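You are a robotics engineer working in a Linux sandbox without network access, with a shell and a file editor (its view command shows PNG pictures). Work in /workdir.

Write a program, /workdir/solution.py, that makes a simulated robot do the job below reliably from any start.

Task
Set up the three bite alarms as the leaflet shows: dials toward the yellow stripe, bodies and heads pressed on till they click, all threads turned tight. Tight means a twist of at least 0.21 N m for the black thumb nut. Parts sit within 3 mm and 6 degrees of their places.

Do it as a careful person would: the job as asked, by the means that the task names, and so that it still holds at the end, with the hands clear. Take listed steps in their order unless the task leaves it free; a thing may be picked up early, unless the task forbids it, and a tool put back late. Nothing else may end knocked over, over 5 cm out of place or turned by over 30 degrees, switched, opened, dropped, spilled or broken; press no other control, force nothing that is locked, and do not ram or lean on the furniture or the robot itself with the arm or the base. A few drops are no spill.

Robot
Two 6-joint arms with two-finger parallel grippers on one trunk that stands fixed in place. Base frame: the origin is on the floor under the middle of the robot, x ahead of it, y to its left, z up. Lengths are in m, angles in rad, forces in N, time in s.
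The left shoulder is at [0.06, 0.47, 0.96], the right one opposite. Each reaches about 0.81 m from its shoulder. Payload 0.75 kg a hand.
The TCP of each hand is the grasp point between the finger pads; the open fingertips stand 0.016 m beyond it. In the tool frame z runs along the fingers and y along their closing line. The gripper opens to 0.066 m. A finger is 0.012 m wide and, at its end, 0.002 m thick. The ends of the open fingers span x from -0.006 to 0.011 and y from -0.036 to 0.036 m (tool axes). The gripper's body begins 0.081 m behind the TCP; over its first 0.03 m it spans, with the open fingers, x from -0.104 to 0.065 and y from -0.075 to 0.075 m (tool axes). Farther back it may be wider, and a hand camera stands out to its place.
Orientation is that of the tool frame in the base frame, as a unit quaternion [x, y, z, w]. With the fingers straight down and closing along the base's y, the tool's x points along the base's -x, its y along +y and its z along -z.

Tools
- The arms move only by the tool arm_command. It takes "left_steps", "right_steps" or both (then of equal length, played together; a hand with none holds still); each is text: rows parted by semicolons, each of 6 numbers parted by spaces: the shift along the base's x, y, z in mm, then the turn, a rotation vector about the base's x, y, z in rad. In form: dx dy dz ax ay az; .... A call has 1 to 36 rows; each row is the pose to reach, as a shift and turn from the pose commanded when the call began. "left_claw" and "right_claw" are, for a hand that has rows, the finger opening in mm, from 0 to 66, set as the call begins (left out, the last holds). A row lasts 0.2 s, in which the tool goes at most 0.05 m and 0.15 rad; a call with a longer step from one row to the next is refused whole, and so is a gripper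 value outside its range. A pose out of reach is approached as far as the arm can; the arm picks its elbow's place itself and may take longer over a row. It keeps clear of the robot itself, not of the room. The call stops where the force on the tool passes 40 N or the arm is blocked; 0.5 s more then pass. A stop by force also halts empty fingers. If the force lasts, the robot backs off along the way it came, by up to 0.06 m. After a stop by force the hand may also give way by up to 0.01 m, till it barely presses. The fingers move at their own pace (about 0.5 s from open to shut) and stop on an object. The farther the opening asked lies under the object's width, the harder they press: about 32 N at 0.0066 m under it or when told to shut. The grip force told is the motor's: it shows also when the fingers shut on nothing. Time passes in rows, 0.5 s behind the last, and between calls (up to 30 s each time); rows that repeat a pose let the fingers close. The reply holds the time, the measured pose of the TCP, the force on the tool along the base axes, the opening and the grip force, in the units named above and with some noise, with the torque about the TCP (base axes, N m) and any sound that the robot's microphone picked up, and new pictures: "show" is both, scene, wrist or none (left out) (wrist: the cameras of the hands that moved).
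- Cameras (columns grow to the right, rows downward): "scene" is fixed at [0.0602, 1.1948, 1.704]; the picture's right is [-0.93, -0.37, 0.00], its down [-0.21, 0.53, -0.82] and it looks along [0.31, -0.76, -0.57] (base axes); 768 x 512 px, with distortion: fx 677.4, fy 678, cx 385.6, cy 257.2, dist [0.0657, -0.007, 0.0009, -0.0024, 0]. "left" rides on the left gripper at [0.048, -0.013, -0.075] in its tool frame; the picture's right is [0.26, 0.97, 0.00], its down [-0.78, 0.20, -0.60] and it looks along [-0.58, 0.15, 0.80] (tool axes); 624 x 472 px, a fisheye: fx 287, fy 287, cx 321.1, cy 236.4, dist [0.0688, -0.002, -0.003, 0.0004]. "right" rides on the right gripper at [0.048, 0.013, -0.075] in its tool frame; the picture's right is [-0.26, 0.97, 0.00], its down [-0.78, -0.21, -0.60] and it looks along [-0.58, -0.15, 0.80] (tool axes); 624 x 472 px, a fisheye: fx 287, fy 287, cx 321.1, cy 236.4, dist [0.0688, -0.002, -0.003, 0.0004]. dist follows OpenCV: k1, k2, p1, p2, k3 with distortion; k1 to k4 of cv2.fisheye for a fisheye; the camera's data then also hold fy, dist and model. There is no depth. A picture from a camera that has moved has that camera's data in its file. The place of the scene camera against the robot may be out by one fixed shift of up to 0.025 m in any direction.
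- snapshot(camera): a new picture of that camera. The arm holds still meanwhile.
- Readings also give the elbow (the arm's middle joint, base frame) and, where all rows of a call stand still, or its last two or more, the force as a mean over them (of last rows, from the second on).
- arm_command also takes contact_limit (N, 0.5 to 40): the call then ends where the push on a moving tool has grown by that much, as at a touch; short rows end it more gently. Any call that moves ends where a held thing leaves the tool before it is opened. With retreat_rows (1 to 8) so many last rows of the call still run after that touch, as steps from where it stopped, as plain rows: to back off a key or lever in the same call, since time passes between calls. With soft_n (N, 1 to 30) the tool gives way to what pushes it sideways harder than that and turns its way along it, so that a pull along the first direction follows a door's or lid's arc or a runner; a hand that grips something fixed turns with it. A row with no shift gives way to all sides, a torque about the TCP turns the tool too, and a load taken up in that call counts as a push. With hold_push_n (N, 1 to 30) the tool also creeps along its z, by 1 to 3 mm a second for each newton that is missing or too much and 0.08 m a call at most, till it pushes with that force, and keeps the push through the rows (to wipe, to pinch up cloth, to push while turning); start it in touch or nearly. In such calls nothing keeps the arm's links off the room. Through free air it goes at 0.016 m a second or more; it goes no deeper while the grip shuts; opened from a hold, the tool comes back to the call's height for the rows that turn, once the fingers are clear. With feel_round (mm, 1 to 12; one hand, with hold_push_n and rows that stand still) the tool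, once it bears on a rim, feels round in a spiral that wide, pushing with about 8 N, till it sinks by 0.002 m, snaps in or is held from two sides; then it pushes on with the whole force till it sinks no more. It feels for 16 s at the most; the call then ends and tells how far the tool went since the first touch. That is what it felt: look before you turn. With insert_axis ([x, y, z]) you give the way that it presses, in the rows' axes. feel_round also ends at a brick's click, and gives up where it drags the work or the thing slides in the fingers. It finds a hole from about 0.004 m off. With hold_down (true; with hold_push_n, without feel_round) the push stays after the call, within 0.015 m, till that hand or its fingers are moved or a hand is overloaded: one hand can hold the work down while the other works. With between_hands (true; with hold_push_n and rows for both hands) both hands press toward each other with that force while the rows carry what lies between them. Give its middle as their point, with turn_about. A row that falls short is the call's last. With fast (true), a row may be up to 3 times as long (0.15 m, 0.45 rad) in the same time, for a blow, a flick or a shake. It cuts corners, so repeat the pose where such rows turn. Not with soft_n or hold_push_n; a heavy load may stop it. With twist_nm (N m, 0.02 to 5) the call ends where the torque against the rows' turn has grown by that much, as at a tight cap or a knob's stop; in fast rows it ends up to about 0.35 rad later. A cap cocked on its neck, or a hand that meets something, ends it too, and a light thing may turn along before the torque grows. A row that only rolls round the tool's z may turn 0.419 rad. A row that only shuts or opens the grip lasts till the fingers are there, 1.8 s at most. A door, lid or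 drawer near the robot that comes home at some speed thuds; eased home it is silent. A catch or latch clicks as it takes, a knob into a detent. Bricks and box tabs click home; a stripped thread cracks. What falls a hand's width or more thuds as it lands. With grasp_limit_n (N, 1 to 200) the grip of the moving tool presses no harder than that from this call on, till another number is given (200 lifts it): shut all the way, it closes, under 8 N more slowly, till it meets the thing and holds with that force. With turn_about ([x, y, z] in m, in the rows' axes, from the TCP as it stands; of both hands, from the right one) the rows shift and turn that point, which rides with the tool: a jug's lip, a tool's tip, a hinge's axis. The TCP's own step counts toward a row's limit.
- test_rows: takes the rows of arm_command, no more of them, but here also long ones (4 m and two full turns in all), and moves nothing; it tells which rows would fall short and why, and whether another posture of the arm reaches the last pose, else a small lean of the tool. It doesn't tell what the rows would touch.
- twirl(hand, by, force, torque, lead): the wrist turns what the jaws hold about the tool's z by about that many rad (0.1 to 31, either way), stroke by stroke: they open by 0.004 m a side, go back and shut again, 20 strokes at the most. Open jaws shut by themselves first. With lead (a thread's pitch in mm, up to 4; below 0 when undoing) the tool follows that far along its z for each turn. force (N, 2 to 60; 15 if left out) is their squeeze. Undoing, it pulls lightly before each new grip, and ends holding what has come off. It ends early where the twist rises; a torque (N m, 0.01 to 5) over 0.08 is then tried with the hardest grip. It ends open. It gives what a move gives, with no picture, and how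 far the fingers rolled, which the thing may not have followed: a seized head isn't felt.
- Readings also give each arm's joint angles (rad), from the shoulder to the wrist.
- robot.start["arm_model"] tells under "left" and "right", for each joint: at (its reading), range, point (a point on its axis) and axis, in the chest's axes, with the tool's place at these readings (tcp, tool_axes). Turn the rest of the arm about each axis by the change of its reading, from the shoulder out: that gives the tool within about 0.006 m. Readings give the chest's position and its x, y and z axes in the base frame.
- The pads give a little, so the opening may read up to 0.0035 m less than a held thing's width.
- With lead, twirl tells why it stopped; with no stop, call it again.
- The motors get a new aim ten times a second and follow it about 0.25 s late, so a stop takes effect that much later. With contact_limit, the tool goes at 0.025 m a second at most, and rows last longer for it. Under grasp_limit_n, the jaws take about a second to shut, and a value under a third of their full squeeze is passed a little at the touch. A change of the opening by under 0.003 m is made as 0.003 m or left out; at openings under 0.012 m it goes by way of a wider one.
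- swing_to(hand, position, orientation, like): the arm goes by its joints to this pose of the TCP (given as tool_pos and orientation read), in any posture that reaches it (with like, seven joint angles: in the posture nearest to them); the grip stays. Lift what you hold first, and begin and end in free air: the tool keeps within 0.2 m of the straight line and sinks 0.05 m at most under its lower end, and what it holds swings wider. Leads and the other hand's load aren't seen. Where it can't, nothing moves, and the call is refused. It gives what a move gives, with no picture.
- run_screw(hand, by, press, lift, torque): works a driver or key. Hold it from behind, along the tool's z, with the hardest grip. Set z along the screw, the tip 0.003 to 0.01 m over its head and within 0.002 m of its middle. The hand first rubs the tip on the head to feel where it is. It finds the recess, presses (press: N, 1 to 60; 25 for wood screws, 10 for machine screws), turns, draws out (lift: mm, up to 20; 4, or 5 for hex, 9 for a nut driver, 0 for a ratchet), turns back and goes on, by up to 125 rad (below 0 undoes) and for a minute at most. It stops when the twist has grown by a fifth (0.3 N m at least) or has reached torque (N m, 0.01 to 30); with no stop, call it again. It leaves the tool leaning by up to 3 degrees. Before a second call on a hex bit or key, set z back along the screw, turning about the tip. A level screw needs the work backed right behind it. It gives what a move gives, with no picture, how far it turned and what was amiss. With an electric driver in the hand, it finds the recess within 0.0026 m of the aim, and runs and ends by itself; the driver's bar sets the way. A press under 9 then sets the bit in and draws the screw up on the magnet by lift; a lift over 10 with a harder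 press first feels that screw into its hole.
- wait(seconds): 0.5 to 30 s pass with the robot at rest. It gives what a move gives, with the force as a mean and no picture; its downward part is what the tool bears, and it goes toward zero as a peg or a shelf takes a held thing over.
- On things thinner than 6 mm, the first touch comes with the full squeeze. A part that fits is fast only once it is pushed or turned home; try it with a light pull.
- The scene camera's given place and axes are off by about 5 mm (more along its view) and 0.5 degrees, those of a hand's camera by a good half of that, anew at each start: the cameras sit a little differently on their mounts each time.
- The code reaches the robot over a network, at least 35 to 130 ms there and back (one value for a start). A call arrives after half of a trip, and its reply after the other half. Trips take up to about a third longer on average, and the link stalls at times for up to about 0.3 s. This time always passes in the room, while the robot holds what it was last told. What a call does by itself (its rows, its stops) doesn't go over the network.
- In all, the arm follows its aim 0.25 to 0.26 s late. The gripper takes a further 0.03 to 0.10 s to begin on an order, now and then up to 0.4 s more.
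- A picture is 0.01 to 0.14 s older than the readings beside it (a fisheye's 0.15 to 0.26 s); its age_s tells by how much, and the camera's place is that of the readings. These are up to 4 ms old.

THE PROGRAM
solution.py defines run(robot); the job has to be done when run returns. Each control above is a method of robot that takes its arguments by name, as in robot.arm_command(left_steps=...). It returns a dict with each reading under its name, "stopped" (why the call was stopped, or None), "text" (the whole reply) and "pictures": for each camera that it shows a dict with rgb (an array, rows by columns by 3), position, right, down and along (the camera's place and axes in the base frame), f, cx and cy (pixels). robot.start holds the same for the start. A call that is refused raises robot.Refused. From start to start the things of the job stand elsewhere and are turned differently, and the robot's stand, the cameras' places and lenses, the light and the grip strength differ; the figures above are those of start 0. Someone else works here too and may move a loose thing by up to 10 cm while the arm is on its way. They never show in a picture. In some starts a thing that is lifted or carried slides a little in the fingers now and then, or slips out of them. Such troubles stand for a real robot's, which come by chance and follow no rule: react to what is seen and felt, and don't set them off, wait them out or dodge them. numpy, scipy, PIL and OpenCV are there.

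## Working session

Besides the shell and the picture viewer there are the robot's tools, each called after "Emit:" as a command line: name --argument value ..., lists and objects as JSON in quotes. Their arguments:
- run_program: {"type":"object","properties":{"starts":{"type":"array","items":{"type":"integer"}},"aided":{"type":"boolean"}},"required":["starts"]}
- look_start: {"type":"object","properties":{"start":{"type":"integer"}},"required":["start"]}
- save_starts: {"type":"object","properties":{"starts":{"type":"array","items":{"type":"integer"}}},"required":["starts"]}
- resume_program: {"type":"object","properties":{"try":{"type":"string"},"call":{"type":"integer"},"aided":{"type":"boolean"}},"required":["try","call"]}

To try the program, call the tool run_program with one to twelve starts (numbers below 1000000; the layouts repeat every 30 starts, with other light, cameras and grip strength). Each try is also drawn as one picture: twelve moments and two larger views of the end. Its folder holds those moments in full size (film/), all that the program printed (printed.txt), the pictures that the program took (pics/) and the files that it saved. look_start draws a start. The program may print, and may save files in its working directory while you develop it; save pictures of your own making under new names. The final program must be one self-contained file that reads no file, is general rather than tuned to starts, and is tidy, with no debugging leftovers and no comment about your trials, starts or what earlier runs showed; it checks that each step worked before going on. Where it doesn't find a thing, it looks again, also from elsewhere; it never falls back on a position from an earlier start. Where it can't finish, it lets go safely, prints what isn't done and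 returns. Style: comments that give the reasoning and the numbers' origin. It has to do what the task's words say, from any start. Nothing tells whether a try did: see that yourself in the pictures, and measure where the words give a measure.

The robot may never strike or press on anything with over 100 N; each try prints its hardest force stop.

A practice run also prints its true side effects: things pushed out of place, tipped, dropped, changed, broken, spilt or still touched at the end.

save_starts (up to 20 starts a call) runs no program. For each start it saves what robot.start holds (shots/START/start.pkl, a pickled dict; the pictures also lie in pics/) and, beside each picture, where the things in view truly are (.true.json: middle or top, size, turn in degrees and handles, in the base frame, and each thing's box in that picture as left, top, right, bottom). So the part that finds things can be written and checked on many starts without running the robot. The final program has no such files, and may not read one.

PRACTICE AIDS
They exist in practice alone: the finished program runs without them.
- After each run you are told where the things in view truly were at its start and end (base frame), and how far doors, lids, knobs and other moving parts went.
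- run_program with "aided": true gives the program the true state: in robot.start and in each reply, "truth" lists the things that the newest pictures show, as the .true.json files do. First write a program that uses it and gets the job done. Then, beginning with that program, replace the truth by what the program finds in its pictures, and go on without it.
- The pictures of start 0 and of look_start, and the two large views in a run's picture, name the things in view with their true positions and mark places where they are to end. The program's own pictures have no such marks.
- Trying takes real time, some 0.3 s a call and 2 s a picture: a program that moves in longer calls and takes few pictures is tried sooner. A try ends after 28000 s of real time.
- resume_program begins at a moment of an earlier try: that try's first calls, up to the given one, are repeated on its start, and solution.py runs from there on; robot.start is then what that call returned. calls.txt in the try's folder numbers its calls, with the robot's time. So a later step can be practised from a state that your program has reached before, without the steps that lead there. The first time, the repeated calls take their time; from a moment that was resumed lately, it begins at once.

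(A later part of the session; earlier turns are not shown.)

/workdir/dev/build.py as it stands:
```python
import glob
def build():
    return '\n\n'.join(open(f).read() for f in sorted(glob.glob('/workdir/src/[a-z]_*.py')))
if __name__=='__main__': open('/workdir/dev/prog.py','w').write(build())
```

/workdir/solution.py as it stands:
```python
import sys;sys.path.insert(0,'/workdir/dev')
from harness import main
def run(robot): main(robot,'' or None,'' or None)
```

```bash
cd /workdir; cat dev/harness.py; cat dev/mk.sh; cat dev/x9.py; wc -l src/*
```

```text
"""Dev wrapper: counts calls, logs every call and every look, saves checkpoints."""
import pickle, copy, time, io, sys, traceback, os
import numpy as np
import prog
from prog import *
np.set_printoptions(suppress=True,linewidth=200,precision=1)
class Link:
    Refused=Exception
    def __init__(s,robot,n=0): s.r,s.n,s.start,s.calls=robot,n,robot.start,[];s.Refused=getattr(robot,'Refused',Exception);s.wait=0;s.last=robot.start;s.clock=0;s.truth=[];s.known={}
    def __getattr__(s,name):
        if name.startswith('__'): raise AttributeError(name)
        def call(**k):
            t=time.time();r=getattr(s.r,name)(**k);s.n+=1;s.wait+=time.time()-t
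            s.calls.append(dict(n=s.n,name=name,k=k,pics=list(r.get('pictures',{})),r={a:b for a,b in r.items() if a!='pictures'}));s.last=r;s.clock=r.get('clock',s.clock)
            if r.get('truth'): s.truth=r['truth']['things'] if isinstance(r['truth'],dict) else r['truth']
            if 'twist_nm' in k:
                h='left' if 'left_steps' in k else 'right';note('  stroke Mz %.2f gap %.1f'%(r[h+'_moment'][2],r[h+'_finger_gap']*1000),(r['stopped'] or '')[:75])
            elif r['stopped'] and 'sank and bears' not in r['stopped']: note('STOP',r['stopped'][:150])
            if 'out of reach' in r['text']: note('REACH',[l[-110:] for l in r['text'].splitlines() if 'out of reach' in l])
            [note('HEARD',l) for l in r['text'].splitlines() if l.startswith('heard')]
            return r
        return call
    def __reduce__(s): return (type(None),())
LINK=None;LOOKS=[];T0=time.time()
def note(*a):
    with open('notes.txt','a') as f: f.write('%3d '%LINK.n+' '.join(str(x) for x in a)+'\n')
prog.print=lambda *a:(note('PRINT',*a),print(*a))
def mm(v): return np.r_[v[:3]*1000,np.degrees(v[3:])].round(1)
def force(arm): return np.array(arm.reply.get(arm.name+'_mean force',arm.reply[arm.name+'_ft_force']))
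def wrapm(cls,name):
    def deco(f):
        g=getattr(cls,name);setattr(cls,name,lambda *a,**k:f(g,*a,**k));return f
    return deco
def truth(room,t,pose):
    '''the true entry nearest to this estimate'''
    key={'post':'post','bar':'bar','nut':'nut','battery':'battery'}.get(t.name,t.name.replace(' ',' alarm '))
    c=[x for x in LINK.truth if x['name'].endswith(key)];m=pose@t.shape.middle+TABLE*EZ
    x=min(c,key=lambda x:np.linalg.norm(m-x['centre']),default=None)
    return x if x and (t.colour or np.linalg.norm(m-x['centre'])<.04) else None
RISE={'post':.064,'bar':.014,'nut':.0085,'battery':.024,'body':.033,'head':.030}
def true_off(H,arm,place):
    t=arm.load;k=t.name.split()[-1];pose=arm.tool@arm.grip;x=truth(H.room,t,pose)
    if not x: return ''
    b=place.base;y0=.1 if H.room.plate.pose.p[1]>.075 else .05
    if b is H.room.plate: seat=np.array([.59,y0,.74])+place.seat.p
    else:
        bx=truth(H.room,b,b.pose) or LINK.known.get(b)
        if not bx: return ''
        seat=np.array(bx['centre'])-RISE[b.name.split()[-1]]*EZ+turn(((bx['yaw']+90)*DEG if k=='body' else 0)*EZ)@place.seat.p
    off=np.array(x['centre'])-RISE[k]*EZ-seat;est=pose@(RISE[k]*EZ)-place.pose@(RISE[k]*EZ)
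    return 'TRUE %s err %s t%s'%((off*1000).round(),((est-off)*1000).round(),x['tilt'])
@wrapm(Room,'see')
def see(g,room,arm,*a,**k):
    before={t:(t.pose,t.doubted) for t in room.things};grip=arm.grip if arm.load else None
    g(room,arm,*a,**k)
    for t,(p,d) in before.items():
        if t.held or not p: continue
        if p and t.pose and np.linalg.norm(t.pose.p-p.p)>.012: note('  MOVED',t.name,p.p*1000,mm(t.pose-p),'%.2f'%t.match)
        elif t.doubted and not d and not t.place: note('  doubt',t.name,'%.2f'%t.match)
    for t in room.things:
        if t.pose and not t.held and t is not room.plate: LINK.known[t]=truth(room,t,t.pose) or LINK.known.get(t)
    if grip:
        d=(arm.grip@Pose(grip.inv@PINCH))-(grip@Pose(grip.inv@PINCH))
        if np.linalg.norm(d[:3])>.003 or angle_of(d)>4 or arm.load.state!='seen': note('  SLID',mm(d),'gap %.1f'%(arm.gap*1000),arm.load.state,'%.2f'%arm.load.match)
    LOOKS.append(dict(n=LINK.n,truth=LINK.truth,arm=arm.name,eye=arm.eye,tool=arm.tool,mount=arm.mount,gap=arm.gap,balance=arm.balance,q=arm.q,errors=arm.errors.copy(),
        load=room.things.index(arm.load) if arm.load else None,grip=arm.grip,block=room.block.pose,
        things=[(t.name,t.pose,t.held,t.state,t.match) for t in room.things]))
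@wrapm(Fitter,'offset')
def offset(g,H,arm,place):
    off=g(H,arm,place);f=sys._getframe(2);note('  '+f.f_code.co_name,*[f.f_locals['attempt'].__name__] if 'attempt' in f.f_locals else (),mm(off),'F',force(arm),'m%.2f'%arm.load.match,'base',place.base.state,'%.2f'%place.base.match,true_off(H,arm,place));return off
@wrapm(Hands,'take')
def take(g,H,arm,thing,grasp):
    note('take',thing.name,arm.name,grasp.heading,grasp.tilt,grasp.height,(thing.pose.p*1000).round());g(H,arm,thing,grasp)
    note('  took gap %.1f'%(arm.gap*1000),mm(arm.grip-grasp.pose.inv),'m%.2f'%thing.match)
@wrapm(Hands,'put_down')
def put_down(g,H,arm,spot):
    t=arm.load;g(H,arm,spot);note('  put',(spot.p*1000).round(),mm(t.pose-spot),t.state,'%.2f'%t.match)
@wrapm(Fitter,'leave')
def leave(g,H,arm,place,**k):
    t=arm.load
    try: g(H,arm,place,**k)
    finally: note('  left',mm(t.pose-place.pose),t.state,'%.2f'%t.match)
@wrapm(Fitter,'sweep')
def sweep(g,H,arm,nut):
    r=g(H,arm,nut);note('  sweep',r[0].tilt,r[0].heading,r[-1].heading);return r
@wrapm(Hands,'look')
def look(g,H,arm,**k):
    g(H,arm,**k);f=sys._getframe(2)
    if f.f_code.co_name=='stroke': n=f.f_locals['nut'];x=truth(H.room,n,n.pose);note('  nut',mm(n.pose-n.place.pose)[:3],n.state,'%.2f'%n.match,*((x['centre'][2],x['yaw']) if x else ()))
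UNTIL=[None]
@wrapm(Job,'insist')
def insist(g,H,name,*a):
    H.__dict__.setdefault('done',[])
    if name in H.done: return
    if name==UNTIL[0]: raise SystemExit
    note('==',name,'clock %.0f real %.0f wait %.0f'%(LINK.clock,time.time()-T0,LINK.wait));g(H,name,*a);H.done.append(name);checkpoint(H,name);end()
def checkpoint(job,name):
    keep=[a.reply for a in job.arms];sh=[(t.shape,t.grasps,t.rescues) for t in job.room.things]
    for a in job.arms: a.picture=None;a.reply={k:v for k,v in a.reply.items() if k!='pictures'}
    for t in job.room.things: t.shape=t.grasps=t.rescues=None
    pickle.dump((LINK.n,job),open('cp_%03d_%s.pkl'%(LINK.n,name.replace(' ','_')),'wb'))
    for a,r in zip(job.arms,keep): a.reply=r
    for t,x in zip(job.room.things,sh): t.shape,t.grasps,t.rescues=x
def begin(robot,cp=None):
    global LINK
    LINK=Link(robot)
    if not cp: return LINK,Job(LINK)
    LINK.n,job=pickle.load(open(cp,'rb'))
    job.room.robot=LINK;job.__dict__.setdefault('fruitless',0)
    for a in job.arms: a.robot=LINK
    fresh=Room.__new__(Room)
    _m=Room.mount_camera;Room.mount_camera=lambda *a:None
    class R: start=pickle.load(open('/workdir/shots/0/start.pkl','rb'))
    fresh.__init__(R);Room.mount_camera=_m
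    for a,b in zip(job.room.things+[job.room.block]+job.arms,fresh.things+[fresh.block]+fresh.arms):
        for k,v in vars(b).items():
            if k in('shape','grasps','rescues') or not hasattr(a,k): setattr(a,k,v)
    return LINK,job
def end():
    pickle.dump(dict(looks=LOOKS,calls=LINK.calls),open('log.pkl','wb'))
def main(robot,cp=None,until=None):
    UNTIL[0]=until;link,job=begin(robot,cp)
    try:
        _J=prog.Job;prog.Job=lambda robot:job
        prog.run(link)
    except SystemExit: pass
    except Exception: note(traceback.format_exc());print(traceback.format_exc()[-400:])
    note('== end clock %.0f real %.0f wait %.0f'%(LINK.clock,time.time()-T0,LINK.wait));end()
#!/bin/bash
# mk.sh [checkpoint [until]] : dev solution with the logging harness
cd /workdir; python dev/build.py
cat > solution.py <<F
import sys;sys.path.insert(0,'/workdir/dev')
from harness import main
def run(robot): main(robot,'${1:+/workdir/$1}' or None,'$2' or None)
F
"""drop parts on purpose (practice), then stand them up again"""
from harness import *
import harness
def drops(robot,count=4):
    link,job=begin(robot);room=job.room;job.insist('survey',job.survey)
    rng=np.random.default_rng(int(abs(robot.start['left_tool_pos'][0]*1e5+robot.start['right_tool_pos'][1]*1e4)))
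    kinds=[room.posts,list(room.bodies.values()),list(room.heads.values()),room.batteries,room.nuts]
    try:
      for k in rng.permutation(5)[:count]:
        opts=[(o[0],t,o[1],o[2]) for t in kinds[k] if t not in room.astray() for o in options(job.arms,room.points([t]),t,t.pose,t.lift)[:1]]
        _,thing,arm,grasp=min(opts,key=lambda o:o[0])
        def drop():
            job.take(arm,thing,grasp)
            for _ in range(200):
                p=np.array([rng.uniform(.38,.53),arm.side*rng.uniform(-.1,.3),rng.uniform(.06,.13)])
                tool=Pose(p,pointing(rng.uniform(0,50)*DEG,rng.uniform(-60,60)*DEG));sp=Space(arm,room.points())
                if sp.strain(tool)<3 and sp.clearance(tool,arm.gap,thing)>.03 and np.linalg.norm(room.points()[:,:2]-p[:2],axis=1).min()>.06 and (tool@arm.grip).lean>.4: break
            job.travel(arm,arm.reach(tool));arm.send([arm.neutral],claw=OPEN,rest=8);arm.send([arm.neutral],claw=0,rest=5,show=True)
            try: job.look(arm)
            except Trouble as t: note('DROPPED',t,(p*1000).round())
        def stand():
            for _ in range(4):
                job.find(thing)
                x=truth(room,thing,thing.pose);note('FOUND',thing.name,((thing.pose@thing.shape.middle)*1000).round(),'up',thing.pose.R[2].round(2),'z',thing.pose.R[:,2].round(2),'m%.2f'%thing.match,x and (x['centre'],x['yaw'],x['tilt']))
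                if thing.pose.lean<.5: return
                job.carry(*plan(room,thing,[],0))
            raise Trouble('still lying')
        job.insist('drop %d'%k,drop)
        try: job.insist('stand %d'%k,stand);x=truth(room,thing,thing.pose);print(thing.name,'up',x and x['tilt'])
        except Defeat as d: print(thing.name,d)
    except Exception: note(traceback.format_exc());print(traceback.format_exc()[-400:])
    end()
    86 src/a_base.py
   131 src/b_shape.py
   156 src/c_things.py
   223 src/d_vision.py
    56 src/e_linkage.py
   203 src/f_arm.py
   380 src/g_room.py
    98 src/h_looking.py
   223 src/i_planning.py
   171 src/j_skills.py
   200 src/k_mounting.py
   143 src/z_job.py
  2070 total
```

```bash
cd /workdir; cat src/a_base.py src/b_shape.py src/c_things.py
```

```text
import collections
import functools
import itertools
import math

import cv2
import numpy as np
from scipy.spatial import ConvexHull
from scipy.spatial.transform import Rotation

MM = 1e-3
DEG = np.pi / 180
EX, EY, EZ = np.eye(3)


# ---------------------------------------------------------------------------
# Poses
# ---------------------------------------------------------------------------

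def turn(vector):
    """Rotation matrix of a rotation vector."""
    return cv2.Rodrigues(np.asarray(vector, float))[0]


def turn_of(matrix):
    """Rotation vector of a rotation matrix."""
    return Rotation.from_matrix(matrix).as_rotvec()


def unit(v):
    return v / (np.linalg.norm(v, axis=-1, keepdims=True) + 1e-12)


def angle_of(step):
    """The turn in a shift and turn, in degrees."""
    return np.linalg.norm(step[3:]) / DEG


def wrap(angle, period=2 * np.pi):
    return (angle + period / 2) % period - period / 2


class Pose:
    """A place p and axes R.  `a @ b` chains poses or carries points."""

    def __init__(self, p=(0, 0, 0), R=np.eye(3)):
        self.p, self.R = np.array(p, float), R

    def __matmul__(self, other):
        if isinstance(other, Pose):
            return Pose(self.p + self.R @ other.p, self.R @ other.R)
        return np.asarray(other) @ self.R.T + self.p

    def __sub__(self, other):
        """Shift and turn (6 numbers) that lead from `other` to this pose."""
        return np.r_[self.p - other.p, turn_of(self.R @ other.R.T)]

    def __add__(self, step):
        """This pose after a shift (3 numbers) or a shift and turn (6)."""
        step = np.asarray(step, float)
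        R = turn(step[3:]) @ self.R if len(step) == 6 else self.R
        return Pose(self.p + step[:3], R)

    @property
    def inv(self):
        return Pose(-self.p @ self.R, self.R.T)

    @property
    def yaw(self):
        return np.arctan2(self.R[1, 0] - self.R[0, 1], self.R[0, 0] + self.R[1, 1])

    @property
    def lean(self):
        return np.arccos(np.clip(self.R[2, 2], -1, 1))


def upright(x, y, z, yaw=0.0):
    return Pose((x, y, z), turn(yaw * EZ))


def spread(shift_mm, turn_deg):
    """Covariance of a pose from its standard deviations."""
    return np.diag(np.r_[np.broadcast_to(shift_mm, 3) * MM,
                         np.broadcast_to(turn_deg, 3) * DEG] ** 2)


# ---------------------------------------------------------------------------
# Shapes: the edges that a camera can see and the solids that hide them
# ---------------------------------------------------------------------------

PAINTS = ('any', 'plain', 'dull', 'black', 'red', 'green', 'blue', 'yellow', 'orange')


def cuboid(x, y, z):
    return np.array(list(itertools.product(x, y, z)), float)


def both(half):
    return -half, half


def disc(radius, heights, centre=(0, 0), sides=24):
    a = np.arange(sides) * 2 * np.pi / sides
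    return np.array([(centre[0] + radius * np.cos(t), centre[1] + radius * np.sin(t), z)
                     for z in heights for t in a])


class Shape:
    """A rigid thing, built in mm about the middle of its foot.

    Each edge is kept as sample points with the two faces that meet there:
    their normals, their paints, and a direction that leads into the first.
    """

    def __init__(self, spacing=2.0, merit=0.45, rounding=0.0):
        self.spacing = spacing   # mm between samples
        self.rounding = rounding   # radius of the solids' edges
        self.merit = merit       # least product of paint score and edge match for a first find
        self.samples, self.solids, self.corners, self.blobs = [], [], [], []

    def edge(self, a, b, normals, into, paints, outline_only=False, weight=1.0):
        a, b = np.array(a, float), np.array(b, float)
        length = np.linalg.norm(b - a)
        count = max(1, round(length / self.spacing))
        for s in (np.arange(count) + 0.5) / count:
            self.samples.append(np.r_[
                (a + s * (b - a)) * MM, (b - a) / count * MM, normals[0], normals[1], into,
                PAINTS.index(paints[0]), PAINTS.index(paints[1]), outline_only, weight,
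                self.rounding * MM * (np.dot(*normals) < 0.9)])

    def solid(self, corners, paint=None, keep=lambda middle: True, weight=1.0, swell=-0.3):
        """A convex solid; with a paint, also those of its edges that `keep` accepts."""
        hull = ConvexHull(corners)
        planes = np.unique(hull.equations.round(5), axis=0)
        self.solids.append(np.c_[planes[:, :3], (planes[:, 3] - swell) * MM])
        self.corners.append(corners[hull.vertices] * MM)
        if paint is None:
            return
        for i, facet in enumerate(hull.simplices):
            for k, j in enumerate(hull.neighbors[i]):
                n1, n2 = hull.equations[i, :3], hull.equations[j, :3]
                a, b = corners[np.delete(facet, k)]
                if j > i and n1 @ n2 < 0.9999 and keep((a + b) / 2):
                    into = unit(n1 * (n1 @ n2) - n2)
                    # A bend under 25 degrees is part of a round face.
                    self.edge(a, b, (n1, n2), into, (paint, paint), n1 @ n2 > 0.9, weight)

    def patch(self, corners, normal, paint, ground, sides=None, weight=1.0):
        """The border of a flat patch of one paint on a face of another."""
        corners = np.array(corners, float)
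        for i in sides or range(len(corners)):
            a, b = corners[i], corners[(i + 1) % len(corners)]
            into = unit(np.cross(normal, b - a))
            into *= np.sign(into @ (corners.mean(0) - a))
            self.edge(a, b, (normal, normal), into, (paint, ground), weight=weight)

    def blob(self, corners, *paints):
        """From afar these corners enclose these paints, and the first paint ends there."""
        self.blobs.append((tuple(map(PAINTS.index, paints)), np.array(corners) * MM))

    def done(self):
        table = np.array(self.samples).reshape(-1, 20)
        self.points, self.along, self.first, self.second, self.into = np.split(table[:, :15], 5, 1)
        self.paints = table[:, 15:17].astype(int)
        self.outline_only, self.weight, self.radii = table[:, 17] > 0, table[:, 18], table[:, 19:]
        corners = np.vstack(self.corners + [self.points])
        self.low, self.high = corners.min(0), corners.max(0)
        self.middle = (self.low + self.high) / 2
        self.radius = np.linalg.norm(self.high - self.middle)
        # Corners and edge points, about one every 5 mm, to test for touching.
        self.cloud = corners[np.unique((corners / 0.005).round(), axis=0, return_index=True)[1]]
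        return self

    def rests(self):
        """The poses in which it can lie on the table: on its foot, its four sides and its top."""
        tips = [0 * EX, EX, -EX, EY, -EY, 2 * EY]
        return [Pose(-(self.cloud @ R[2]).min() * EZ, R) for R in (turn(tip * np.pi / 2) for tip in tips)]

    def contour(self, view):
        """Where the rounded edges show, seen along `view`: at the outline, else in the bend's middle."""
        both_ways = self.first + self.second
        outline = unit(np.cross(view, self.along))
        outline *= np.sign((outline * both_ways).sum(1))[:, None]
        inner = np.minimum((view * self.first).sum(1), (view * self.second).sum(1)) > 0
        axis = -2 * both_ways / ((both_ways ** 2).sum(1, keepdims=True) + 1e-6)
        return self.points + self.radii * (axis + np.where(inner[:, None], unit(both_ways), outline))

    def distance(self, points):
        """The least distance of the points from the solids (a little less near corners)."""
        return min((points @ planes[:, :3].T + planes[:, 3]).max(1).min() for planes in self.solids)

    def hides(self, eye, points):
        """Which of the points lie behind a solid (all in the shape's frame)."""
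        hidden = np.zeros(len(points), bool)
        ways, to_middle = unit(points - eye), self.middle - eye
        if (np.linalg.norm(np.cross(ways, to_middle), axis=1) > self.radius).all():
            return hidden
        for planes in self.solids:
            start = planes[:, :3] @ eye + planes[:, 3]
            slope = (points - eye) @ planes[:, :3].T + 1e-12
            cross = -start / slope
            enter = np.where(slope < 0, cross, 0).max(1)
            leave = np.where(slope > 0, cross, 1).min(1)
            hidden |= enter < leave
        return hidden


def level(x, y, z):
    """Corners of a level rectangle, in order."""
    return [(x[0], y[0], z), (x[1], y[0], z), (x[1], y[1], z), (x[0], y[1], z)]


def facing(x, y, z):
    """Corners of an upright rectangle across y, in order: foot, side, top, side."""
    return [(x, y[0], z[0]), (x, y[1], z[0]), (x, y[1], z[1]), (x, y[0], z[1])]


# ---------------------------------------------------------------------------
# The hand and the parts.  All sizes are in mm and were measured in close-up
# pictures.  A part's x is its thin side; dials and stripe lie toward -x.
# ---------------------------------------------------------------------------

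POSTS_Y = (70, -70)                                   # sockets, and holes in the bar
PEGS_Y = {'red': 140, 'green': 0, 'blue': -140}       # pegs on the bar

# One finger as three convex pieces in the tool frame, y counted from its pad.
FINGER = (
    ((8.3, 0, 16.5), (-1.8, 0, 16.5), (8.3, 1.5, 16.5), (-1.8, 1.5, 16.5),
     (-28.5, 7.3, -58), (18, 6, -40), (19.8, 27.4, -42), (-20, 28, -58)),
    ((21, 6.3, -42), (25, 7, -48), (23, 7.6, -56), (18, 8, -62), (-28.5, 7.3, -58),
     (-20, 28, -58), (21, 31, -42), (25, 31, -48), (23, 31, -56), (18, 31, -62)),
    cuboid((-23, 18.5), (7.8, 31), (-85, -58)))


def on_finger(corners, side, gap):
    return (np.array(corners, float) + (0, gap / 2 / MM, 0)) * (1, side, 1)


def finger_outline(gap):
    """The fingers' edges that their own camera sees against the room."""
    shape = Shape()
    for side in (-1, 1):
        front, back, heel, outer, knuckle = on_finger(
            ((8.3, 0, 16.5), (-1.8, 0, 16.5), (-27.2, 7, -55), (8.3, 1.5, 16.5), (19.8, 27.4, -42)),
            side, gap)
        inside = (front + back + heel + knuckle) / 4
        for a, b, part, weight in ((front, back, (0.15, 0.85), 3), (back, heel, (0.04, 0.9), 1),
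                                   (outer, knuckle, (0.05, 0.6), 1)):
            normal = unit(np.array([48, 0, -75]) - a)
            shape.edge(a + part[0] * (b - a), a + part[1] * (b - a), (normal, -normal),
                       unit(inside - (a + b) / 2), ('black', 'black'), weight=weight)
    return shape.done()


@functools.lru_cache(None)
def fingers(gap_mm):
    """The fingers as solids, a little too large, so that no edge of theirs is taken for a part's."""
    shape = Shape()
    for side, corners in itertools.product((-1, 1), FINGER):
        shape.solid(on_finger(corners, side, gap_mm * MM), swell=0.8)
    return shape.done()


@functools.lru_cache(None)
def hand(gap_mm):
    """All that rides with the tool: fingers, camera, the gripper's body as given, and the wrist."""
    shape = Shape()
    for side, corners in itertools.product((-1, 1), FINGER):
        shape.solid(on_finger(corners, side, gap_mm * MM), swell=0)
    shape.solid(cuboid((30, 66), both(33), (-81, -68)), swell=0)
    shape.solid(cuboid((-104, 65), both(75), (-111, -81)), swell=0)
    shape.solid(cuboid((-104, 50), both(50), (-230, -111)), swell=0)
    return shape.done()


def plate_shape():
    shape = Shape(4.0)
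    shape.solid(cuboid(both(49.6), both(129.4), (0, 8)), 'plain', weight=0.5)
    stripe = level((-45.7, -30.9), both(95.2), 8)
    shape.patch(stripe, EZ, 'yellow', 'plain')
    shape.spacing = 2.0
    for y in POSTS_Y:
        # A socket is as grey as the plate; its dark hole shows best.
        shape.solid(cuboid(both(13.8), (y - 13.8, y + 13.8), (8, 39.6)), 'plain', weight=0.4)
        shape.patch(level(both(8.2), (y - 8.2, y + 8.2), 39.6), EZ, 'black', 'plain')
    shape.blob(stripe, 'yellow')
    return shape.done()


def post_shape():
    shape = Shape(rounding=0.3)
    # The lowest 24 mm count less, as the block hides them at first.
    shape.solid(cuboid(both(8), both(8), (0, 24)), 'dull', lambda m: m[2] < 23.9, weight=0.35)
    shape.solid(cuboid(both(8), both(8), (24, 100)), 'dull', lambda m: m[2] > 24.1)
    shape.solid(disc(3.9, (100, 127), sides=16), 'any', lambda m: 101 < m[2] < 126, weight=0.5)
    for a, b in zip(*[np.roll(disc(3.1, [128], sides=8), k, 0) for k in (0, 1)]):
        shape.edge(a, b, (EZ, unit((a + b) * (1, 1, 0))), -unit((a + b) * (1, 1, 0)), ('any', 'any'), True)
    shape.blob(cuboid(both(8), both(8), (24, 100)), 'black')
    return shape.done()


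def block_shape():
    """The wooden stand that the posts come in."""
    shape = Shape(4.0)
    shape.solid(cuboid(both(25), both(60), (0, 30)), 'any')
    return shape.done()


def bar_shape():
    shape = Shape(3.0)
    shape.solid(cuboid(both(13), both(174.5), (0, 13.8)), 'plain', weight=0.5)
    for colour, y in PEGS_Y.items():
        for side in (-1, 1):
            shape.patch(level(both(10), (y + side * 13, y + side * 29.1), 13.8), EZ, colour, 'plain')
            shape.patch(facing(side * 13, (y - 30, y + 30), (1.5, 12.1)), side * EX, colour, 'plain')
        shape.solid(cuboid(both(5.25), (y - 5.25, y + 5.25), (13.8, 27)), 'plain', weight=0.4)
    for y in POSTS_Y:
        shape.patch(disc(4.9, [13.8], (0, y), 10), EZ, 'black', 'plain')
    for colour, side in itertools.product(('green', 'red', 'blue'), (-1, 1)):
        shape.blob(level(both(10), PEGS_Y[colour] + side * np.array([13, 29]), 13.8), colour)
    return shape.done()


def nut_shape():
    shape = Shape(1.5, merit=0.58, rounding=1)   # any dark spot looks a little like a nut
    knob = disc(15, (4.5, 17.1))
    shape.solid(knob, 'dull')
    shape.solid(disc(9, (0, 4.5), sides=16), 'black', lambda m: m[2] < 4.4, weight=0.3)
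    shape.patch(disc(4.3, [17.1], sides=10), EZ, 'dull', 'dull', weight=0.3)
    shape.blob(knob, 'dull')
    return shape.done()


def body_shape(colour):
    shape = Shape(rounding=1)
    case = cuboid(both(16), both(22), (0, 62.7))
    shape.solid(case, colour)
    shape.rounding = 0
    shape.solid(cuboid(both(12.5), both(17.55), (62.7, 66.6)), 'plain', lambda m: m[2] > 66.5, weight=0.4)
    shape.patch(level(both(12.5), both(17.55), 62.7), EZ, 'plain', colour, weight=0.4)
    shape.patch(level(both(9.8), both(14.2), 66.6), EZ, 'any', 'plain', weight=0.3)
    shape.patch(facing(-16.8, both(15), (8.4, 54.6)), -EX, 'plain', colour)
    shape.solid(cuboid((-19.5, -17.5), both(12), (37, 46)))   # the two dials
    shape.blob(case, colour, 'black')
    return shape.done()


def battery_shape():
    shape = Shape(merit=0.37, rounding=0.5)   # its orange stands out little from the wood
    top = cuboid(both(8.65), both(13.1), (28.4, 44.5))
    shape.solid(top, 'orange', lambda m: m[2] > 28.5)
    shape.solid(cuboid(both(8.65), both(13.1), (0, 28.4)), 'dull', lambda m: 0.1 < m[2] < 28.3)
    for side in (-1, 1):
        shape.patch(facing(side * 8.65, both(13.1), (3, 28.4)), side * EX, 'dull', 'orange', (0, 2))
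        for z, down in ((28.4, -EZ), (3, EZ)):
            shape.edge((-8.65, side * 13.1, z), (8.65, side * 13.1, z), (side * EY,) * 2, down,
                       ('dull', 'orange'))
    shape.solid(cuboid(both(4), both(11), (44.5, 48)))
    shape.blob(top, 'orange')
    return shape.done()


def head_shape(colour):
    shape = Shape(merit=0.52, rounding=1)
    shape.solid(cuboid(both(16), both(22), (0, 33.3)), colour)
    shape.rounding = 0
    for side in (-1, 1):
        ear = np.r_[cuboid(both(8.5), (side * 6.3, side * 21.9), [33.3]),
                    cuboid(both(8.5), (side * 16.1, side * 21.9), [60.2])]
        shape.solid(ear, colour, lambda m: m[2] > 33.4, weight=0.5)
    shape.blob(np.vstack(shape.corners) / MM, colour)
    shape.solid(cuboid(both(6), both(7), (33.3, 44)))   # the roller between the ears
    return shape.done()
```

```bash
cd /workdir; cat src/d_vision.py src/e_linkage.py src/f_arm.py
```

```text
# ---------------------------------------------------------------------------
# Seeing: fit the edges of known shapes to a picture
# ---------------------------------------------------------------------------

WOOD = np.array([180., 142., 97.])   # pictures are balanced so that the table reads this


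def ramp(value, low, high):
    return np.clip((value - low) / (high - low), 0, 1)


def likeness(rgb):
    """How much each balanced colour looks like each of PAINTS (0 to 1, last axis).

    With u = log(r/g) and v = log(b/g), wood lies near (0.2, -0.4), red (1.3, -0.4), green
    (-0.6, -0.8), blue (-0.4, 0.5), orange (0.45, -1.4) and yellow (0.1, -1.0).
    """
    r, g, b = np.moveaxis(rgb + 4, -1, 0)
    u, v = np.log(r / g), np.log(b / g)
    red = ramp(u, 0.48, 0.75) * ramp(v, -0.95, -0.7)
    green = ramp(u, 0.05, -0.2) * ramp(v, -0.1, -0.3)
    blue = ramp(v - u, 0.0, 0.3) * ramp(v, -0.05, 0.15)
    # Glare pales the stripe to the wood's v, but it stays less red.
    yellow = ramp(v + 1.6 * u, -0.22, -0.4) * ramp(u, -0.2, -0.08) * ramp(u, 0.38, 0.3)
    orange = ramp(v, -0.6, -0.85) * ramp(u, 0.12, 0.25) * ramp(u, 0.85, 0.7)
    # Black faces mirror the table a little, so the darkest ones may be brownish.
    top = np.maximum(np.maximum(r, g), b)
    grey = (np.minimum(np.minimum(r, g), b) + 10) / (top + 10)
    black = np.maximum(ramp(top, 105, 65) * ramp(grey, 0.46, 0.62),
                       ramp(top, 75, 55) * ramp(grey, 0.39, 0.48))
    # At a grazing angle they turn as light as mid grey under the sky, or dark brown over the table.
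    dull = np.maximum(ramp(top, 165, 130) * ramp(grey, 0.66, 0.76), ramp(top, 120, 90) * ramp(grey, 0.39, 0.48))
    plain = 1 - np.max([red, green, blue, yellow], 0)
    return np.stack([np.ones_like(r), plain, dull, black, red, green, blue, yellow, orange], -1)


class Picture:
    """A hand camera's picture and its fisheye lens (cv2.fisheye's model)."""

    def __init__(self, data, balance):
        self.rgb = cv2.GaussianBlur(data['rgb'].astype(np.float32), (0, 0), 0.6) * balance
        self.focal = np.array([data['f'], data['fy']])
        self.centre = np.array([data['cx'], data['cy']])
        self.bend = np.r_[np.array(data['dist'])[::-1], 1.0]

    def project(self, points):
        across = np.hypot(points[:, 0], points[:, 1]) + 1e-12
        angle = np.arctan2(across, points[:, 2])
        scale = angle * np.polyval(self.bend, angle ** 2) / across
        return points[:, :2] * scale[:, None] * self.focal + self.centre

    def rays(self, pixels):
        flat = (pixels - self.centre) / self.focal
        angle = radius = np.linalg.norm(flat, axis=1)
        for _ in range(8):
            angle = radius / np.polyval(self.bend, angle ** 2)
        return np.c_[unit(flat) * np.sin(angle)[:, None], np.cos(angle)]

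    def shows(self, pixels, margin=4):
        """Inside the frame and inside the lens's circle (1.13 focal lengths wide)."""
        size = np.array(self.rgb.shape[1::-1])
        return (((pixels > margin) & (pixels < size - 1 - margin)).all(-1)
                & (np.linalg.norm((pixels - self.centre) / self.focal, axis=-1) < 1.12))

    def at(self, pixels):
        grid = pixels.astype(np.float32)
        return cv2.remap(self.rgb, grid[..., 0], grid[..., 1], cv2.INTER_LINEAR,
                         borderMode=cv2.BORDER_REPLICATE)


class Item:
    """A shape expected in a picture.

    Its pose is in the room's frame, or in the camera's if it rides with the
    hand.  With a covariance the pose is fitted, else it is taken as it is.
    After the fit, `seen` tells how many edge samples should show, `match`
    which part of them does, and `rungs` that part of the level edges alone.
    """

    def __init__(self, shape, pose, cov=None, rides=False, measured=True):
        self.shape, self.pose, self.cov = shape, pose, cov
        self.rides, self.measured = rides, measured
        self.seen = self.match = self.rungs = 0.0

    def in_camera(self, eye):
        return self.pose if self.rides else eye.inv @ self.pose


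class Edges:
    """The samples of one item that should show, and the picture's edges near them."""

    def __init__(self, picture, item, eye, items, reach):
        shape, pose = item.shape, item.in_camera(eye)
        view = unit(pose.inv.p - shape.points)
        first, second = (view * shape.first).sum(1), (view * shape.second).sum(1)
        keep = (np.maximum(first, second) > 0) & ~shape.outline_only
        keep |= shape.outline_only & (first * second < 0)
        keep &= picture.shows(picture.project(pose @ shape.points))
        for other in items:
            into_other = other.in_camera(eye).inv
            keep[keep] = ~other.shape.hides(into_other.p, (into_other @ pose) @ shape.points[keep])
        self.count = keep.sum()
        if not self.count:
            return
        first, second = first[keep], second[keep]
        self.points = pose @ shape.contour(view)[keep]
        self.pixels = picture.project(self.points)
        self.slope = np.stack([picture.project(self.points + 1e-5 * e) - self.pixels
                               for e in np.eye(3)], -1) / 1e-5
        along = np.einsum('nij,nj->ni', self.slope, shape.along[keep] @ pose.R.T)
        # Samples closer than 3 px in the picture tell the same thing twice.
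        self.weight = shape.weight[keep] * np.minimum(1, np.linalg.norm(along, axis=1) / 3)
        # Of a face seen nearly edge-on, the far border shows and the near one hardly does.
        inward = np.minimum(first, second)
        self.weight *= np.where(inward > 0, ramp(inward, 0.05, 0.2), 1)
        along = unit(along)
        self.normal = along[:, ::-1] * [1, -1]
        into = np.einsum('nij,nj->ni', self.slope, shape.into[keep] @ pose.R.T)
        self.normal *= np.where((self.normal * into).sum(1) > 0, -1, 1)[:, None]
        # The normal now leads from the first face to the second, or to what lies beyond.
        paints = shape.paints[keep]
        inner = np.where(first > 0, paints[:, 0], paints[:, 1])
        outline = inward <= 0
        # An edge between two faces of one paint may well not show, nor one of a face seen
        # edge-on.  Where they show they help the fit, but they do not count toward the match.
        self.telling = ((outline | (paints[:, 0] != paints[:, 1]))
                        * np.where(shape.outline_only[keep], 1, ramp(np.maximum(first, second), 0.1, 0.3)))
        self.rung = self.telling * (shape.along[keep, 2] == 0)
        self.search(picture, along, inner, paints[:, 1], outline, reach)

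    def search(self, picture, along, inner, outer, outline, reach):
        """Score every half pixel across each sample as the place of its edge."""
        steps = np.arange(-reach - 3.5, reach + 3.6, 0.5)
        line = self.pixels[:, None] + steps[:, None] * self.normal[:, None]
        colours = np.mean([picture.at(line + side * along[:, None]) for side in (-1.2, 0, 1.2)], 0)
        change = np.linalg.norm(colours[:, 2:] - colours[:, :-2], axis=-1)
        like = likeness(colours)
        inside, beyond = (like[np.arange(self.count), :, paint] for paint in (inner, outer))
        # Colour blurs more than brightness, so each side is tried both 2 and 3.5 px off the edge.
        ends = 1 - 0.7 * np.minimum(inside[:, 11:-3], inside[:, 14:]) * (inner > 2)[:, None]
        fits = (np.maximum(inside[:, :-14], inside[:, 3:-11])
                * np.where(outline[:, None], ends, np.maximum(beyond[:, 11:-3], beyond[:, 14:])))
        left, mid, right = change[:, 5:-7], change[:, 6:-6], change[:, 7:-5]
        contrast = mid / (colours[:, 7:-7].mean(-1) + 30)
        # Wood grain and sensor noise stay under a contrast of about 0.05 a pixel.
        score = contrast ** 2 / (contrast ** 2 + 0.06 ** 2) * (0.05 + 0.95 * fits)
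        self.peak = score * ((mid >= left) & (mid > right))
        self.steps = steps[7:-7]
        self.offsets = self.steps + 0.5 * np.clip(
            (left - right) / (2 * np.minimum(left - 2 * mid + right, -1e-6)), -1, 1)

    def best_shift(self, reach):
        """The shift of the whole item in the picture that most edges agree with."""
        span = np.arange(-reach, reach + 0.1)
        shifts = np.stack(np.meshgrid(span, span), -1).reshape(-1, 2)
        shifts = shifts[np.linalg.norm(shifts, axis=1) <= reach]
        broad = cv2.GaussianBlur(cv2.dilate(self.peak.astype(np.float32), np.ones((1, 3))), (9, 1), 2)
        cells = np.rint((self.normal @ shifts.T - self.steps[0]) * 2).astype(int)
        votes = self.weight @ np.take_along_axis(broad, cells, 1)
        return shifts[np.argmax(votes * (1 - 0.2 * (shifts ** 2).sum(1) / reach ** 2))]

    def nearest(self, expected, width):
        """Offset and trust of the likeliest edge about `width` px from the expected offset."""
        worth = self.peak * np.exp(-0.5 * ((self.offsets - expected[:, None]) / width) ** 2)
        pick = np.arange(self.count), worth.argmax(1)
        return self.offsets[pick], worth[pick]

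    def jacobian(self, frame, origin):
        """Offsets' change with a shift and turn about `origin`, given in `frame`'s axes."""
        pull = np.einsum('ni,nij->nj', self.normal, self.slope)
        return np.c_[pull @ frame, np.cross(self.points - origin, pull) @ frame]


def fit(picture, items, eye=Pose(), eye_cov=None, reach=12):
    """Fit the items' poses, and the camera's if it has a covariance, to the picture.

    The first pass looks `reach` px around, the later ones ever more narrowly.
    Returns the camera's pose and covariance; the items are changed in place.
    """
    camera = Item(None, eye, eye_cov)
    free = [item for item in [camera] + items if item.cov is not None]
    slots = {item: slice(6 * i, 6 * i + 6) for i, item in enumerate(free)}
    priors = [item.pose for item in free]
    prior = np.zeros((6 * len(free),) * 2)
    for item in free:
        prior[slots[item], slots[item]] = np.linalg.inv(item.cov)
    for span, widths in ((reach, (3, 3, 2.5, 2)), (5, (2.5, 2, 1.5)), (4, (1.5, 1.2, 1, 1))):
        found = []
        for item in items:
            edges = Edges(picture, item, camera.pose, items, span) if item.measured else None
            item.seen = item.match = 0.0
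            if edges and edges.count:
                J = np.zeros((edges.count, len(prior)))
                frame = np.eye(3) if item.rides else camera.pose.R.T
                if item in slots:
                    J[:, slots[item]] = edges.jacobian(frame, item.in_camera(camera.pose).p)
                if camera in slots and not item.rides:
                    J[:, slots[camera]] = -edges.jacobian(frame, 0)
                shift = edges.best_shift(span) if span > 5 else np.zeros(2)
                found.append([item, edges, J, edges.normal @ shift])
        drift = np.ravel([item.pose - pose for item, pose in zip(free, priors)])
        for width in widths:
            information, pull = prior.copy(), -prior @ drift
            for item, edges, J, expected in found:
                offsets, worth = edges.nearest(expected, width)
                # One sample counts as good to 1 px: errors along an edge go together.
                weight = worth * edges.weight
                information += J.T @ (J * weight[:, None])
                pull += J.T @ (weight * offsets)
                item.seen = edges.weight @ edges.telling
                item.match = weight @ edges.telling / (item.seen + 1e-6)
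                item.rungs = (weight @ edges.rung) / (edges.weight @ edges.rung + 1)
            step = np.linalg.solve(information, pull)
            for entry in found:
                entry[3] = entry[2] @ step
        for item in free:
            item.pose = item.pose + step[slots[item]]
    cov = np.linalg.inv(information)
    for item in free:
        item.cov = cov[slots[item], slots[item]]
    return camera.pose, camera.cov


# ---------------------------------------------------------------------------
# The arms' geometry.  The room's frame is the base frame raised to the table top.
# ---------------------------------------------------------------------------

TABLE = 0.74   # a usual table; only the first guess, each arm measures its height over it

# Upper arm, forearm, wrist to TCP, and the crank in the upper arm: from robot.start["arm_model"].
UPPER, FORE, HAND, CRANK = 0.3059, 0.300, 0.1997, 0.196


def about_z(angle):
    c, s = math.cos(angle), math.sin(angle)
    return np.array([[c, -s, 0], [s, c, 0], [0, 0, 1]])


def about_y(angle):
    c, s = math.cos(angle), math.sin(angle)
    return np.array([[c, 0, s], [0, 1, 0], [-s, 0, c]])


def pointing(tilt, heading=0.0):
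    """Tool axes with the fingers `tilt` off straight down toward `heading`, camera behind them."""
    return about_z(heading) @ about_y(-tilt) @ np.diag([-1., 1, -1])


def linkage(q):
    """The tool's pose from the shoulder, and each joint's axis and a point on it."""
    waist = about_z(q[0])
    elbow = waist @ about_y(q[1] + CRANK)[:, 2] * UPPER
    forearm = waist @ about_y(q[1] + q[2])
    wrist = elbow + forearm[:, 2] * FORE
    rolled = forearm @ about_z(q[3])
    tool = rolled @ about_y(q[4]) @ about_z(q[5])
    axes = np.array([EZ, waist[:, 1], waist[:, 1], forearm[:, 2], rolled[:, 1], tool[:, 2]])
    points = np.array([0 * EZ, 0 * EZ, elbow, wrist, wrist, wrist])
    return Pose(wrist + tool[:, 2] * HAND, tool), axes, points


def jacobian(q):
    """The tool's shift and turn per radian of each joint (6 by 6)."""
    tool, axes, points = linkage(q)
    return np.r_[np.cross(axes, tool.p - points).T, axes.T]


def joints_for(tool):
    """Joint angles, elbow up, that put the tool at this pose from the shoulder; None if too far."""
    x, y, z = tool.p - tool.R[:, 2] * HAND
    span = math.hypot(x, y, z)
    if not 0.1 < span < UPPER + FORE:
        return None
    waist, pitch = math.atan2(y, x), math.atan2(math.hypot(x, y), z)
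    upper = pitch - math.acos((UPPER ** 2 + span ** 2 - FORE ** 2) / (2 * UPPER * span))
    fore = pitch + math.acos((FORE ** 2 + span ** 2 - UPPER ** 2) / (2 * FORE * span))
    rest = (about_z(waist) @ about_y(fore)).T @ tool.R
    return np.array([waist, upper - CRANK, fore - upper + CRANK, math.atan2(rest[1, 2], rest[0, 2]),
                     math.acos(np.clip(rest[2, 2], -1, 1)), math.atan2(rest[2, 1], -rest[2, 0])])
# ---------------------------------------------------------------------------
# One arm: where it truly is, and how to get its soft joints to a pose
# ---------------------------------------------------------------------------

class Trouble(Exception):
    """A step did not work out; the job looks again and goes on from what it sees."""


class Defeat(Exception):
    """Trying again would not help."""


OPEN = 0.066

# Joint stiffness in N m/rad, from the force readings while pressing on the table.
STIFFNESS = np.array([90, 265, 400, 70, 120, 20.])


class Arm:
    """Joint angles q leave out the fixed third reading and turn the same way in both arms.

    `errors` is what the readings miss, learned from the pictures: the joints' offsets (6), the
    sag of shoulder, elbow and wrist (3), shifts of the shoulder (3) and of the fingers (3), and
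    a rest (6) that only holds near the posture of the last picture.
    """

    DOUBT = np.r_[0.015, 0.015, 0.015, 0.03, 0.03, 0.07, 0.015, 0.015, 0.015,
                  np.array([4, 4, 12, 3, 3, 3, 1.2, 1.2, 1.2]) * MM, np.full(3, 0.4 * DEG)]

    def __init__(self, robot, name):
        self.robot, self.name = robot, name
        self.side = 1 if name == 'left' else -1
        self.signs = np.array([-self.side, 1, 1, -self.side, 1, -self.side])
        model = robot.start['arm_model'][name]
        self.shoulder = np.add(robot.start['chest position'], model['point'][1]) - TABLE * EZ
        self.limits = np.delete(model['range'], 2, 0) + (0.01, -0.01)
        self.errors = np.zeros(len(self.DOUBT))
        self.trim = np.zeros(6)   # what this arm's joints trail by beyond `lead`
        self.aim = None           # commanded joints
        self.stopped = self.picture = None   # of the last move
        self.clicks = 0           # heard during this arm's moves
        self.load = None          # the thing in the fingers
        self.grip = None          # its pose in the tool frame
        self.grip_cov = None
        self.goal = None          # the place that it is being mounted in
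        self.read(robot.start)
        self.anchor = self.q

    def read(self, reply):
        self.reply = reply
        self.q = np.delete(reply[self.name + '_joint angles'], 2) * self.signs
        self.gap = reply[self.name + '_finger_gap']
        self.twist = reply[self.name + '_moment'][2]
        for line in reply.get('text', '').splitlines():
            self.clicks += line.startswith('heard') and ('snap' in line or 'click' in line)

    # -- where the tool truly is

    def nearness(self, q):
        """How much of the rest still holds: it fades over about half a radian of joint travel."""
        return math.exp(-np.linalg.norm((q - self.anchor) * (1, 1, 1, 0.5, 0.5, 0.3)) / 0.5)

    @staticmethod
    def bent(q, errors):
        fore = math.sin(q[1] + q[2])
        hand = math.sin(q[1] + q[2] + q[4])
        levers = math.sin(q[1] + CRANK) + fore - 1.5, fore - 0.9, hand - 0.5
        return q + errors[:6] + np.insert(errors[6:9] * levers, (0, 2, 3), 0)

    def tool_at(self, q, errors=None):
        errors = self.errors if errors is None else errors
        tool = linkage(self.bent(q, errors))[0] @ Pose(errors[12:15])
        return tool + (self.shoulder + errors[9:12]) + self.nearness(q) * errors[15:]

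    @property
    def tool(self):
        return self.tool_at(self.q)

    @property
    def eye(self):
        return self.tool @ self.mount

    def joints(self, tool):
        """The readings at which the tool is truly at this pose; None if that is out of reach."""
        errors, rest, q = self.errors, np.zeros(6), None
        for _ in range(2):
            true = joints_for((tool + -rest) @ Pose(-errors[12:15]) + -(self.shoulder + errors[9:12]))
            if true is None:
                return None
            q = 2 * true - self.bent(true - errors[:6], errors) - errors[:6]
            rest = self.nearness(q) * errors[15:]
        return q if (self.limits[:, 0] < q).all() and (q < self.limits[:, 1]).all() else None

    def correct(self, step):
        self.errors = self.errors + step

    def sway(self, point):
        """How the errors shift and turn a point that rides with the tool (6 rows)."""
        tool = self.tool
        held = Pose(tool.inv @ point)
        return np.array([((self.tool_at(self.q, self.errors + 1e-5 * e) @ held) - (tool @ held)) / 1e-5
                         for e in np.eye(len(self.errors))]).T

    # -- moving

    def lead(self, q, ways):
        """How far the aim must be from q for the joints to rest there, coming these ways (-1 to 1).

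        Friction and weight in mrad, fitted to moves in free air; the shoulder's grow with reach.
        """
        tool, axes, points = linkage(q)
        sink = -np.cross(axes, tool.p - 0.1 * tool.R[:, 2] - points)[:, 2]
        friction = np.array([2.6, 2.5 + 39 * sink[1], 8.6, 2.6, 3.8, 3.7])
        weight = np.array([0, -1, 20, 0, -3.5, 0]) - np.array([0, 50, 80, 125, 0, 0]) * sink
        return (friction * ways + weight) * 1e-3 + self.trim

    def swing(self, q):
        """Go to q by the robot's own way.  Only this tells the commanded pose for certain."""
        tool = linkage(q)[0]
        self.read(self.robot.swing_to(
            hand=self.name, position=(tool.p + self.shoulder + TABLE * EZ).tolist(),
            orientation=Rotation.from_matrix(tool.R).as_quat().tolist(),
            like=np.insert(q * self.signs, 2, 0).tolist()))
        self.aim = q

    def send(self, aims, claw=None, show=False, wait=0, rest=2, **options):
        """Stand for `wait` rows, command these joint aims in turn, and stand for `rest` rows."""
        rows, last = [self.aim] * wait, self.aim
        for aim in np.clip(aims, *self.limits.T):
            # Rows stay under the robot's limits of 0.05 m and 0.15 rad; speed also shows as force.
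            speeds = [np.linalg.norm((jacobian(q) @ (aim - last)).reshape(2, 3), axis=1) / (0.036, 0.13)
                      for q in np.linspace(last, aim, 5)]
            count = int(max(np.max(speeds), np.abs(aim - last).max() / 0.3)) + 1
            rows += list(np.linspace(last, aim, count + 1)[1:])
            last = aim
        rows += [last] * rest
        if claw is not None:
            options[self.name + '_claw'] = float(np.clip(claw, 0, OPEN) / MM)
        self.stopped = None
        while rows and not self.stopped:
            batch, rows = rows[:36], rows[36:]
            origin = linkage(self.aim)[0]
            steps = [(linkage(row)[0] - origin) / (MM, MM, MM, 1, 1, 1) for row in batch]
            options[self.name + '_steps'] = ';'.join(' '.join('%.6f' % x for x in step) for step in steps)
            feeling = 'feel_round' in options
            reply = self.robot.arm_command(show='wrist' if show and not rows and not feeling else 'none', **options)
            self.read(reply)
            self.aim, self.stopped, pictures = batch[-1], reply['stopped'], reply['pictures']
            if self.stopped or feeling or 'out of reach' in reply['text']:
                # The robot has changed the commanded pose, and rows count from there.
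                self.aim, self.stopped = self.q, None if feeling else self.stopped or 'out of reach'
                self.swing(self.neutral)
                if show:
                    pictures = self.robot.snapshot(camera=self.name)['pictures']
            self.picture = pictures.get(self.name)

    @property
    def neutral(self):
        """The aim that leaves each joint where it is, in the middle of its friction."""
        return self.q + self.lead(self.q, 0)

    def pressing(self, q, force, ways=0):
        """The aim at which the joints, standing at q, press straight down with this force."""
        levers = -jacobian(q)[2]
        # The joints that bear the push have their friction against it.
        ways = np.where(np.abs(levers) > 0.05, np.sign(levers), ways)
        return q + self.lead(q, ways) + force * levers / STIFFNESS

    def follow(self, path, push=None, slow=1, **options):
        """Lead the joints along a list of angles, `slow` rows or more to each, and end with a push."""
        aims, last, ways = [], self.q, np.zeros(6)
        for q in path:
            # A joint with less than 3 mrad to go is left where it is in its friction.
            now = np.where(np.abs(q - last) > 0.003, np.sign(q - last), ways)
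            if (now != ways)[1:3].any():
                # Take up the big joints' friction first, or the small ones would run ahead.
                aims.append(last + self.lead(last, now))
            aims += [between + self.lead(between, now) for between in np.linspace(last, q, slow + 1)[1:]]
            before, last, ways = last, q, now
        if push is not None:
            aims.append(self.pressing(last, push, ways))
        self.send(aims, **options)
        if push is None and not self.stopped:
            # Every call ends about 5 mrad off at random, so the trim is learned slowly.
            short = np.clip(last - self.q, -0.012, 0.012) * (np.abs(last - before) > 0.003)
            self.trim = np.clip(self.trim + 0.15 * short, -0.015, 0.015)

    def reach(self, tool):
        q = self.joints(tool)
        if q is None:
            raise Trouble('a pose is out of the %s arm\'s reach' % self.name)
        return q

    def go(self, goal, **options):
        """Take the tool straight to a pose, by way of a point every 15 mm."""
        start = self.tool
        way = goal - start
        count = int(max(np.linalg.norm(way[:3]) / 0.015, np.linalg.norm(way[3:]) / 0.1)) + 1
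        path = [self.joints(start + way * i / count) for i in range(1, count)] + [self.reach(goal)]
        self.follow([q for q in path if q is not None], **options)

    def set_claw(self, gap, rows=3, **options):
        self.send([self.neutral], claw=gap, rest=rows, **options)
```

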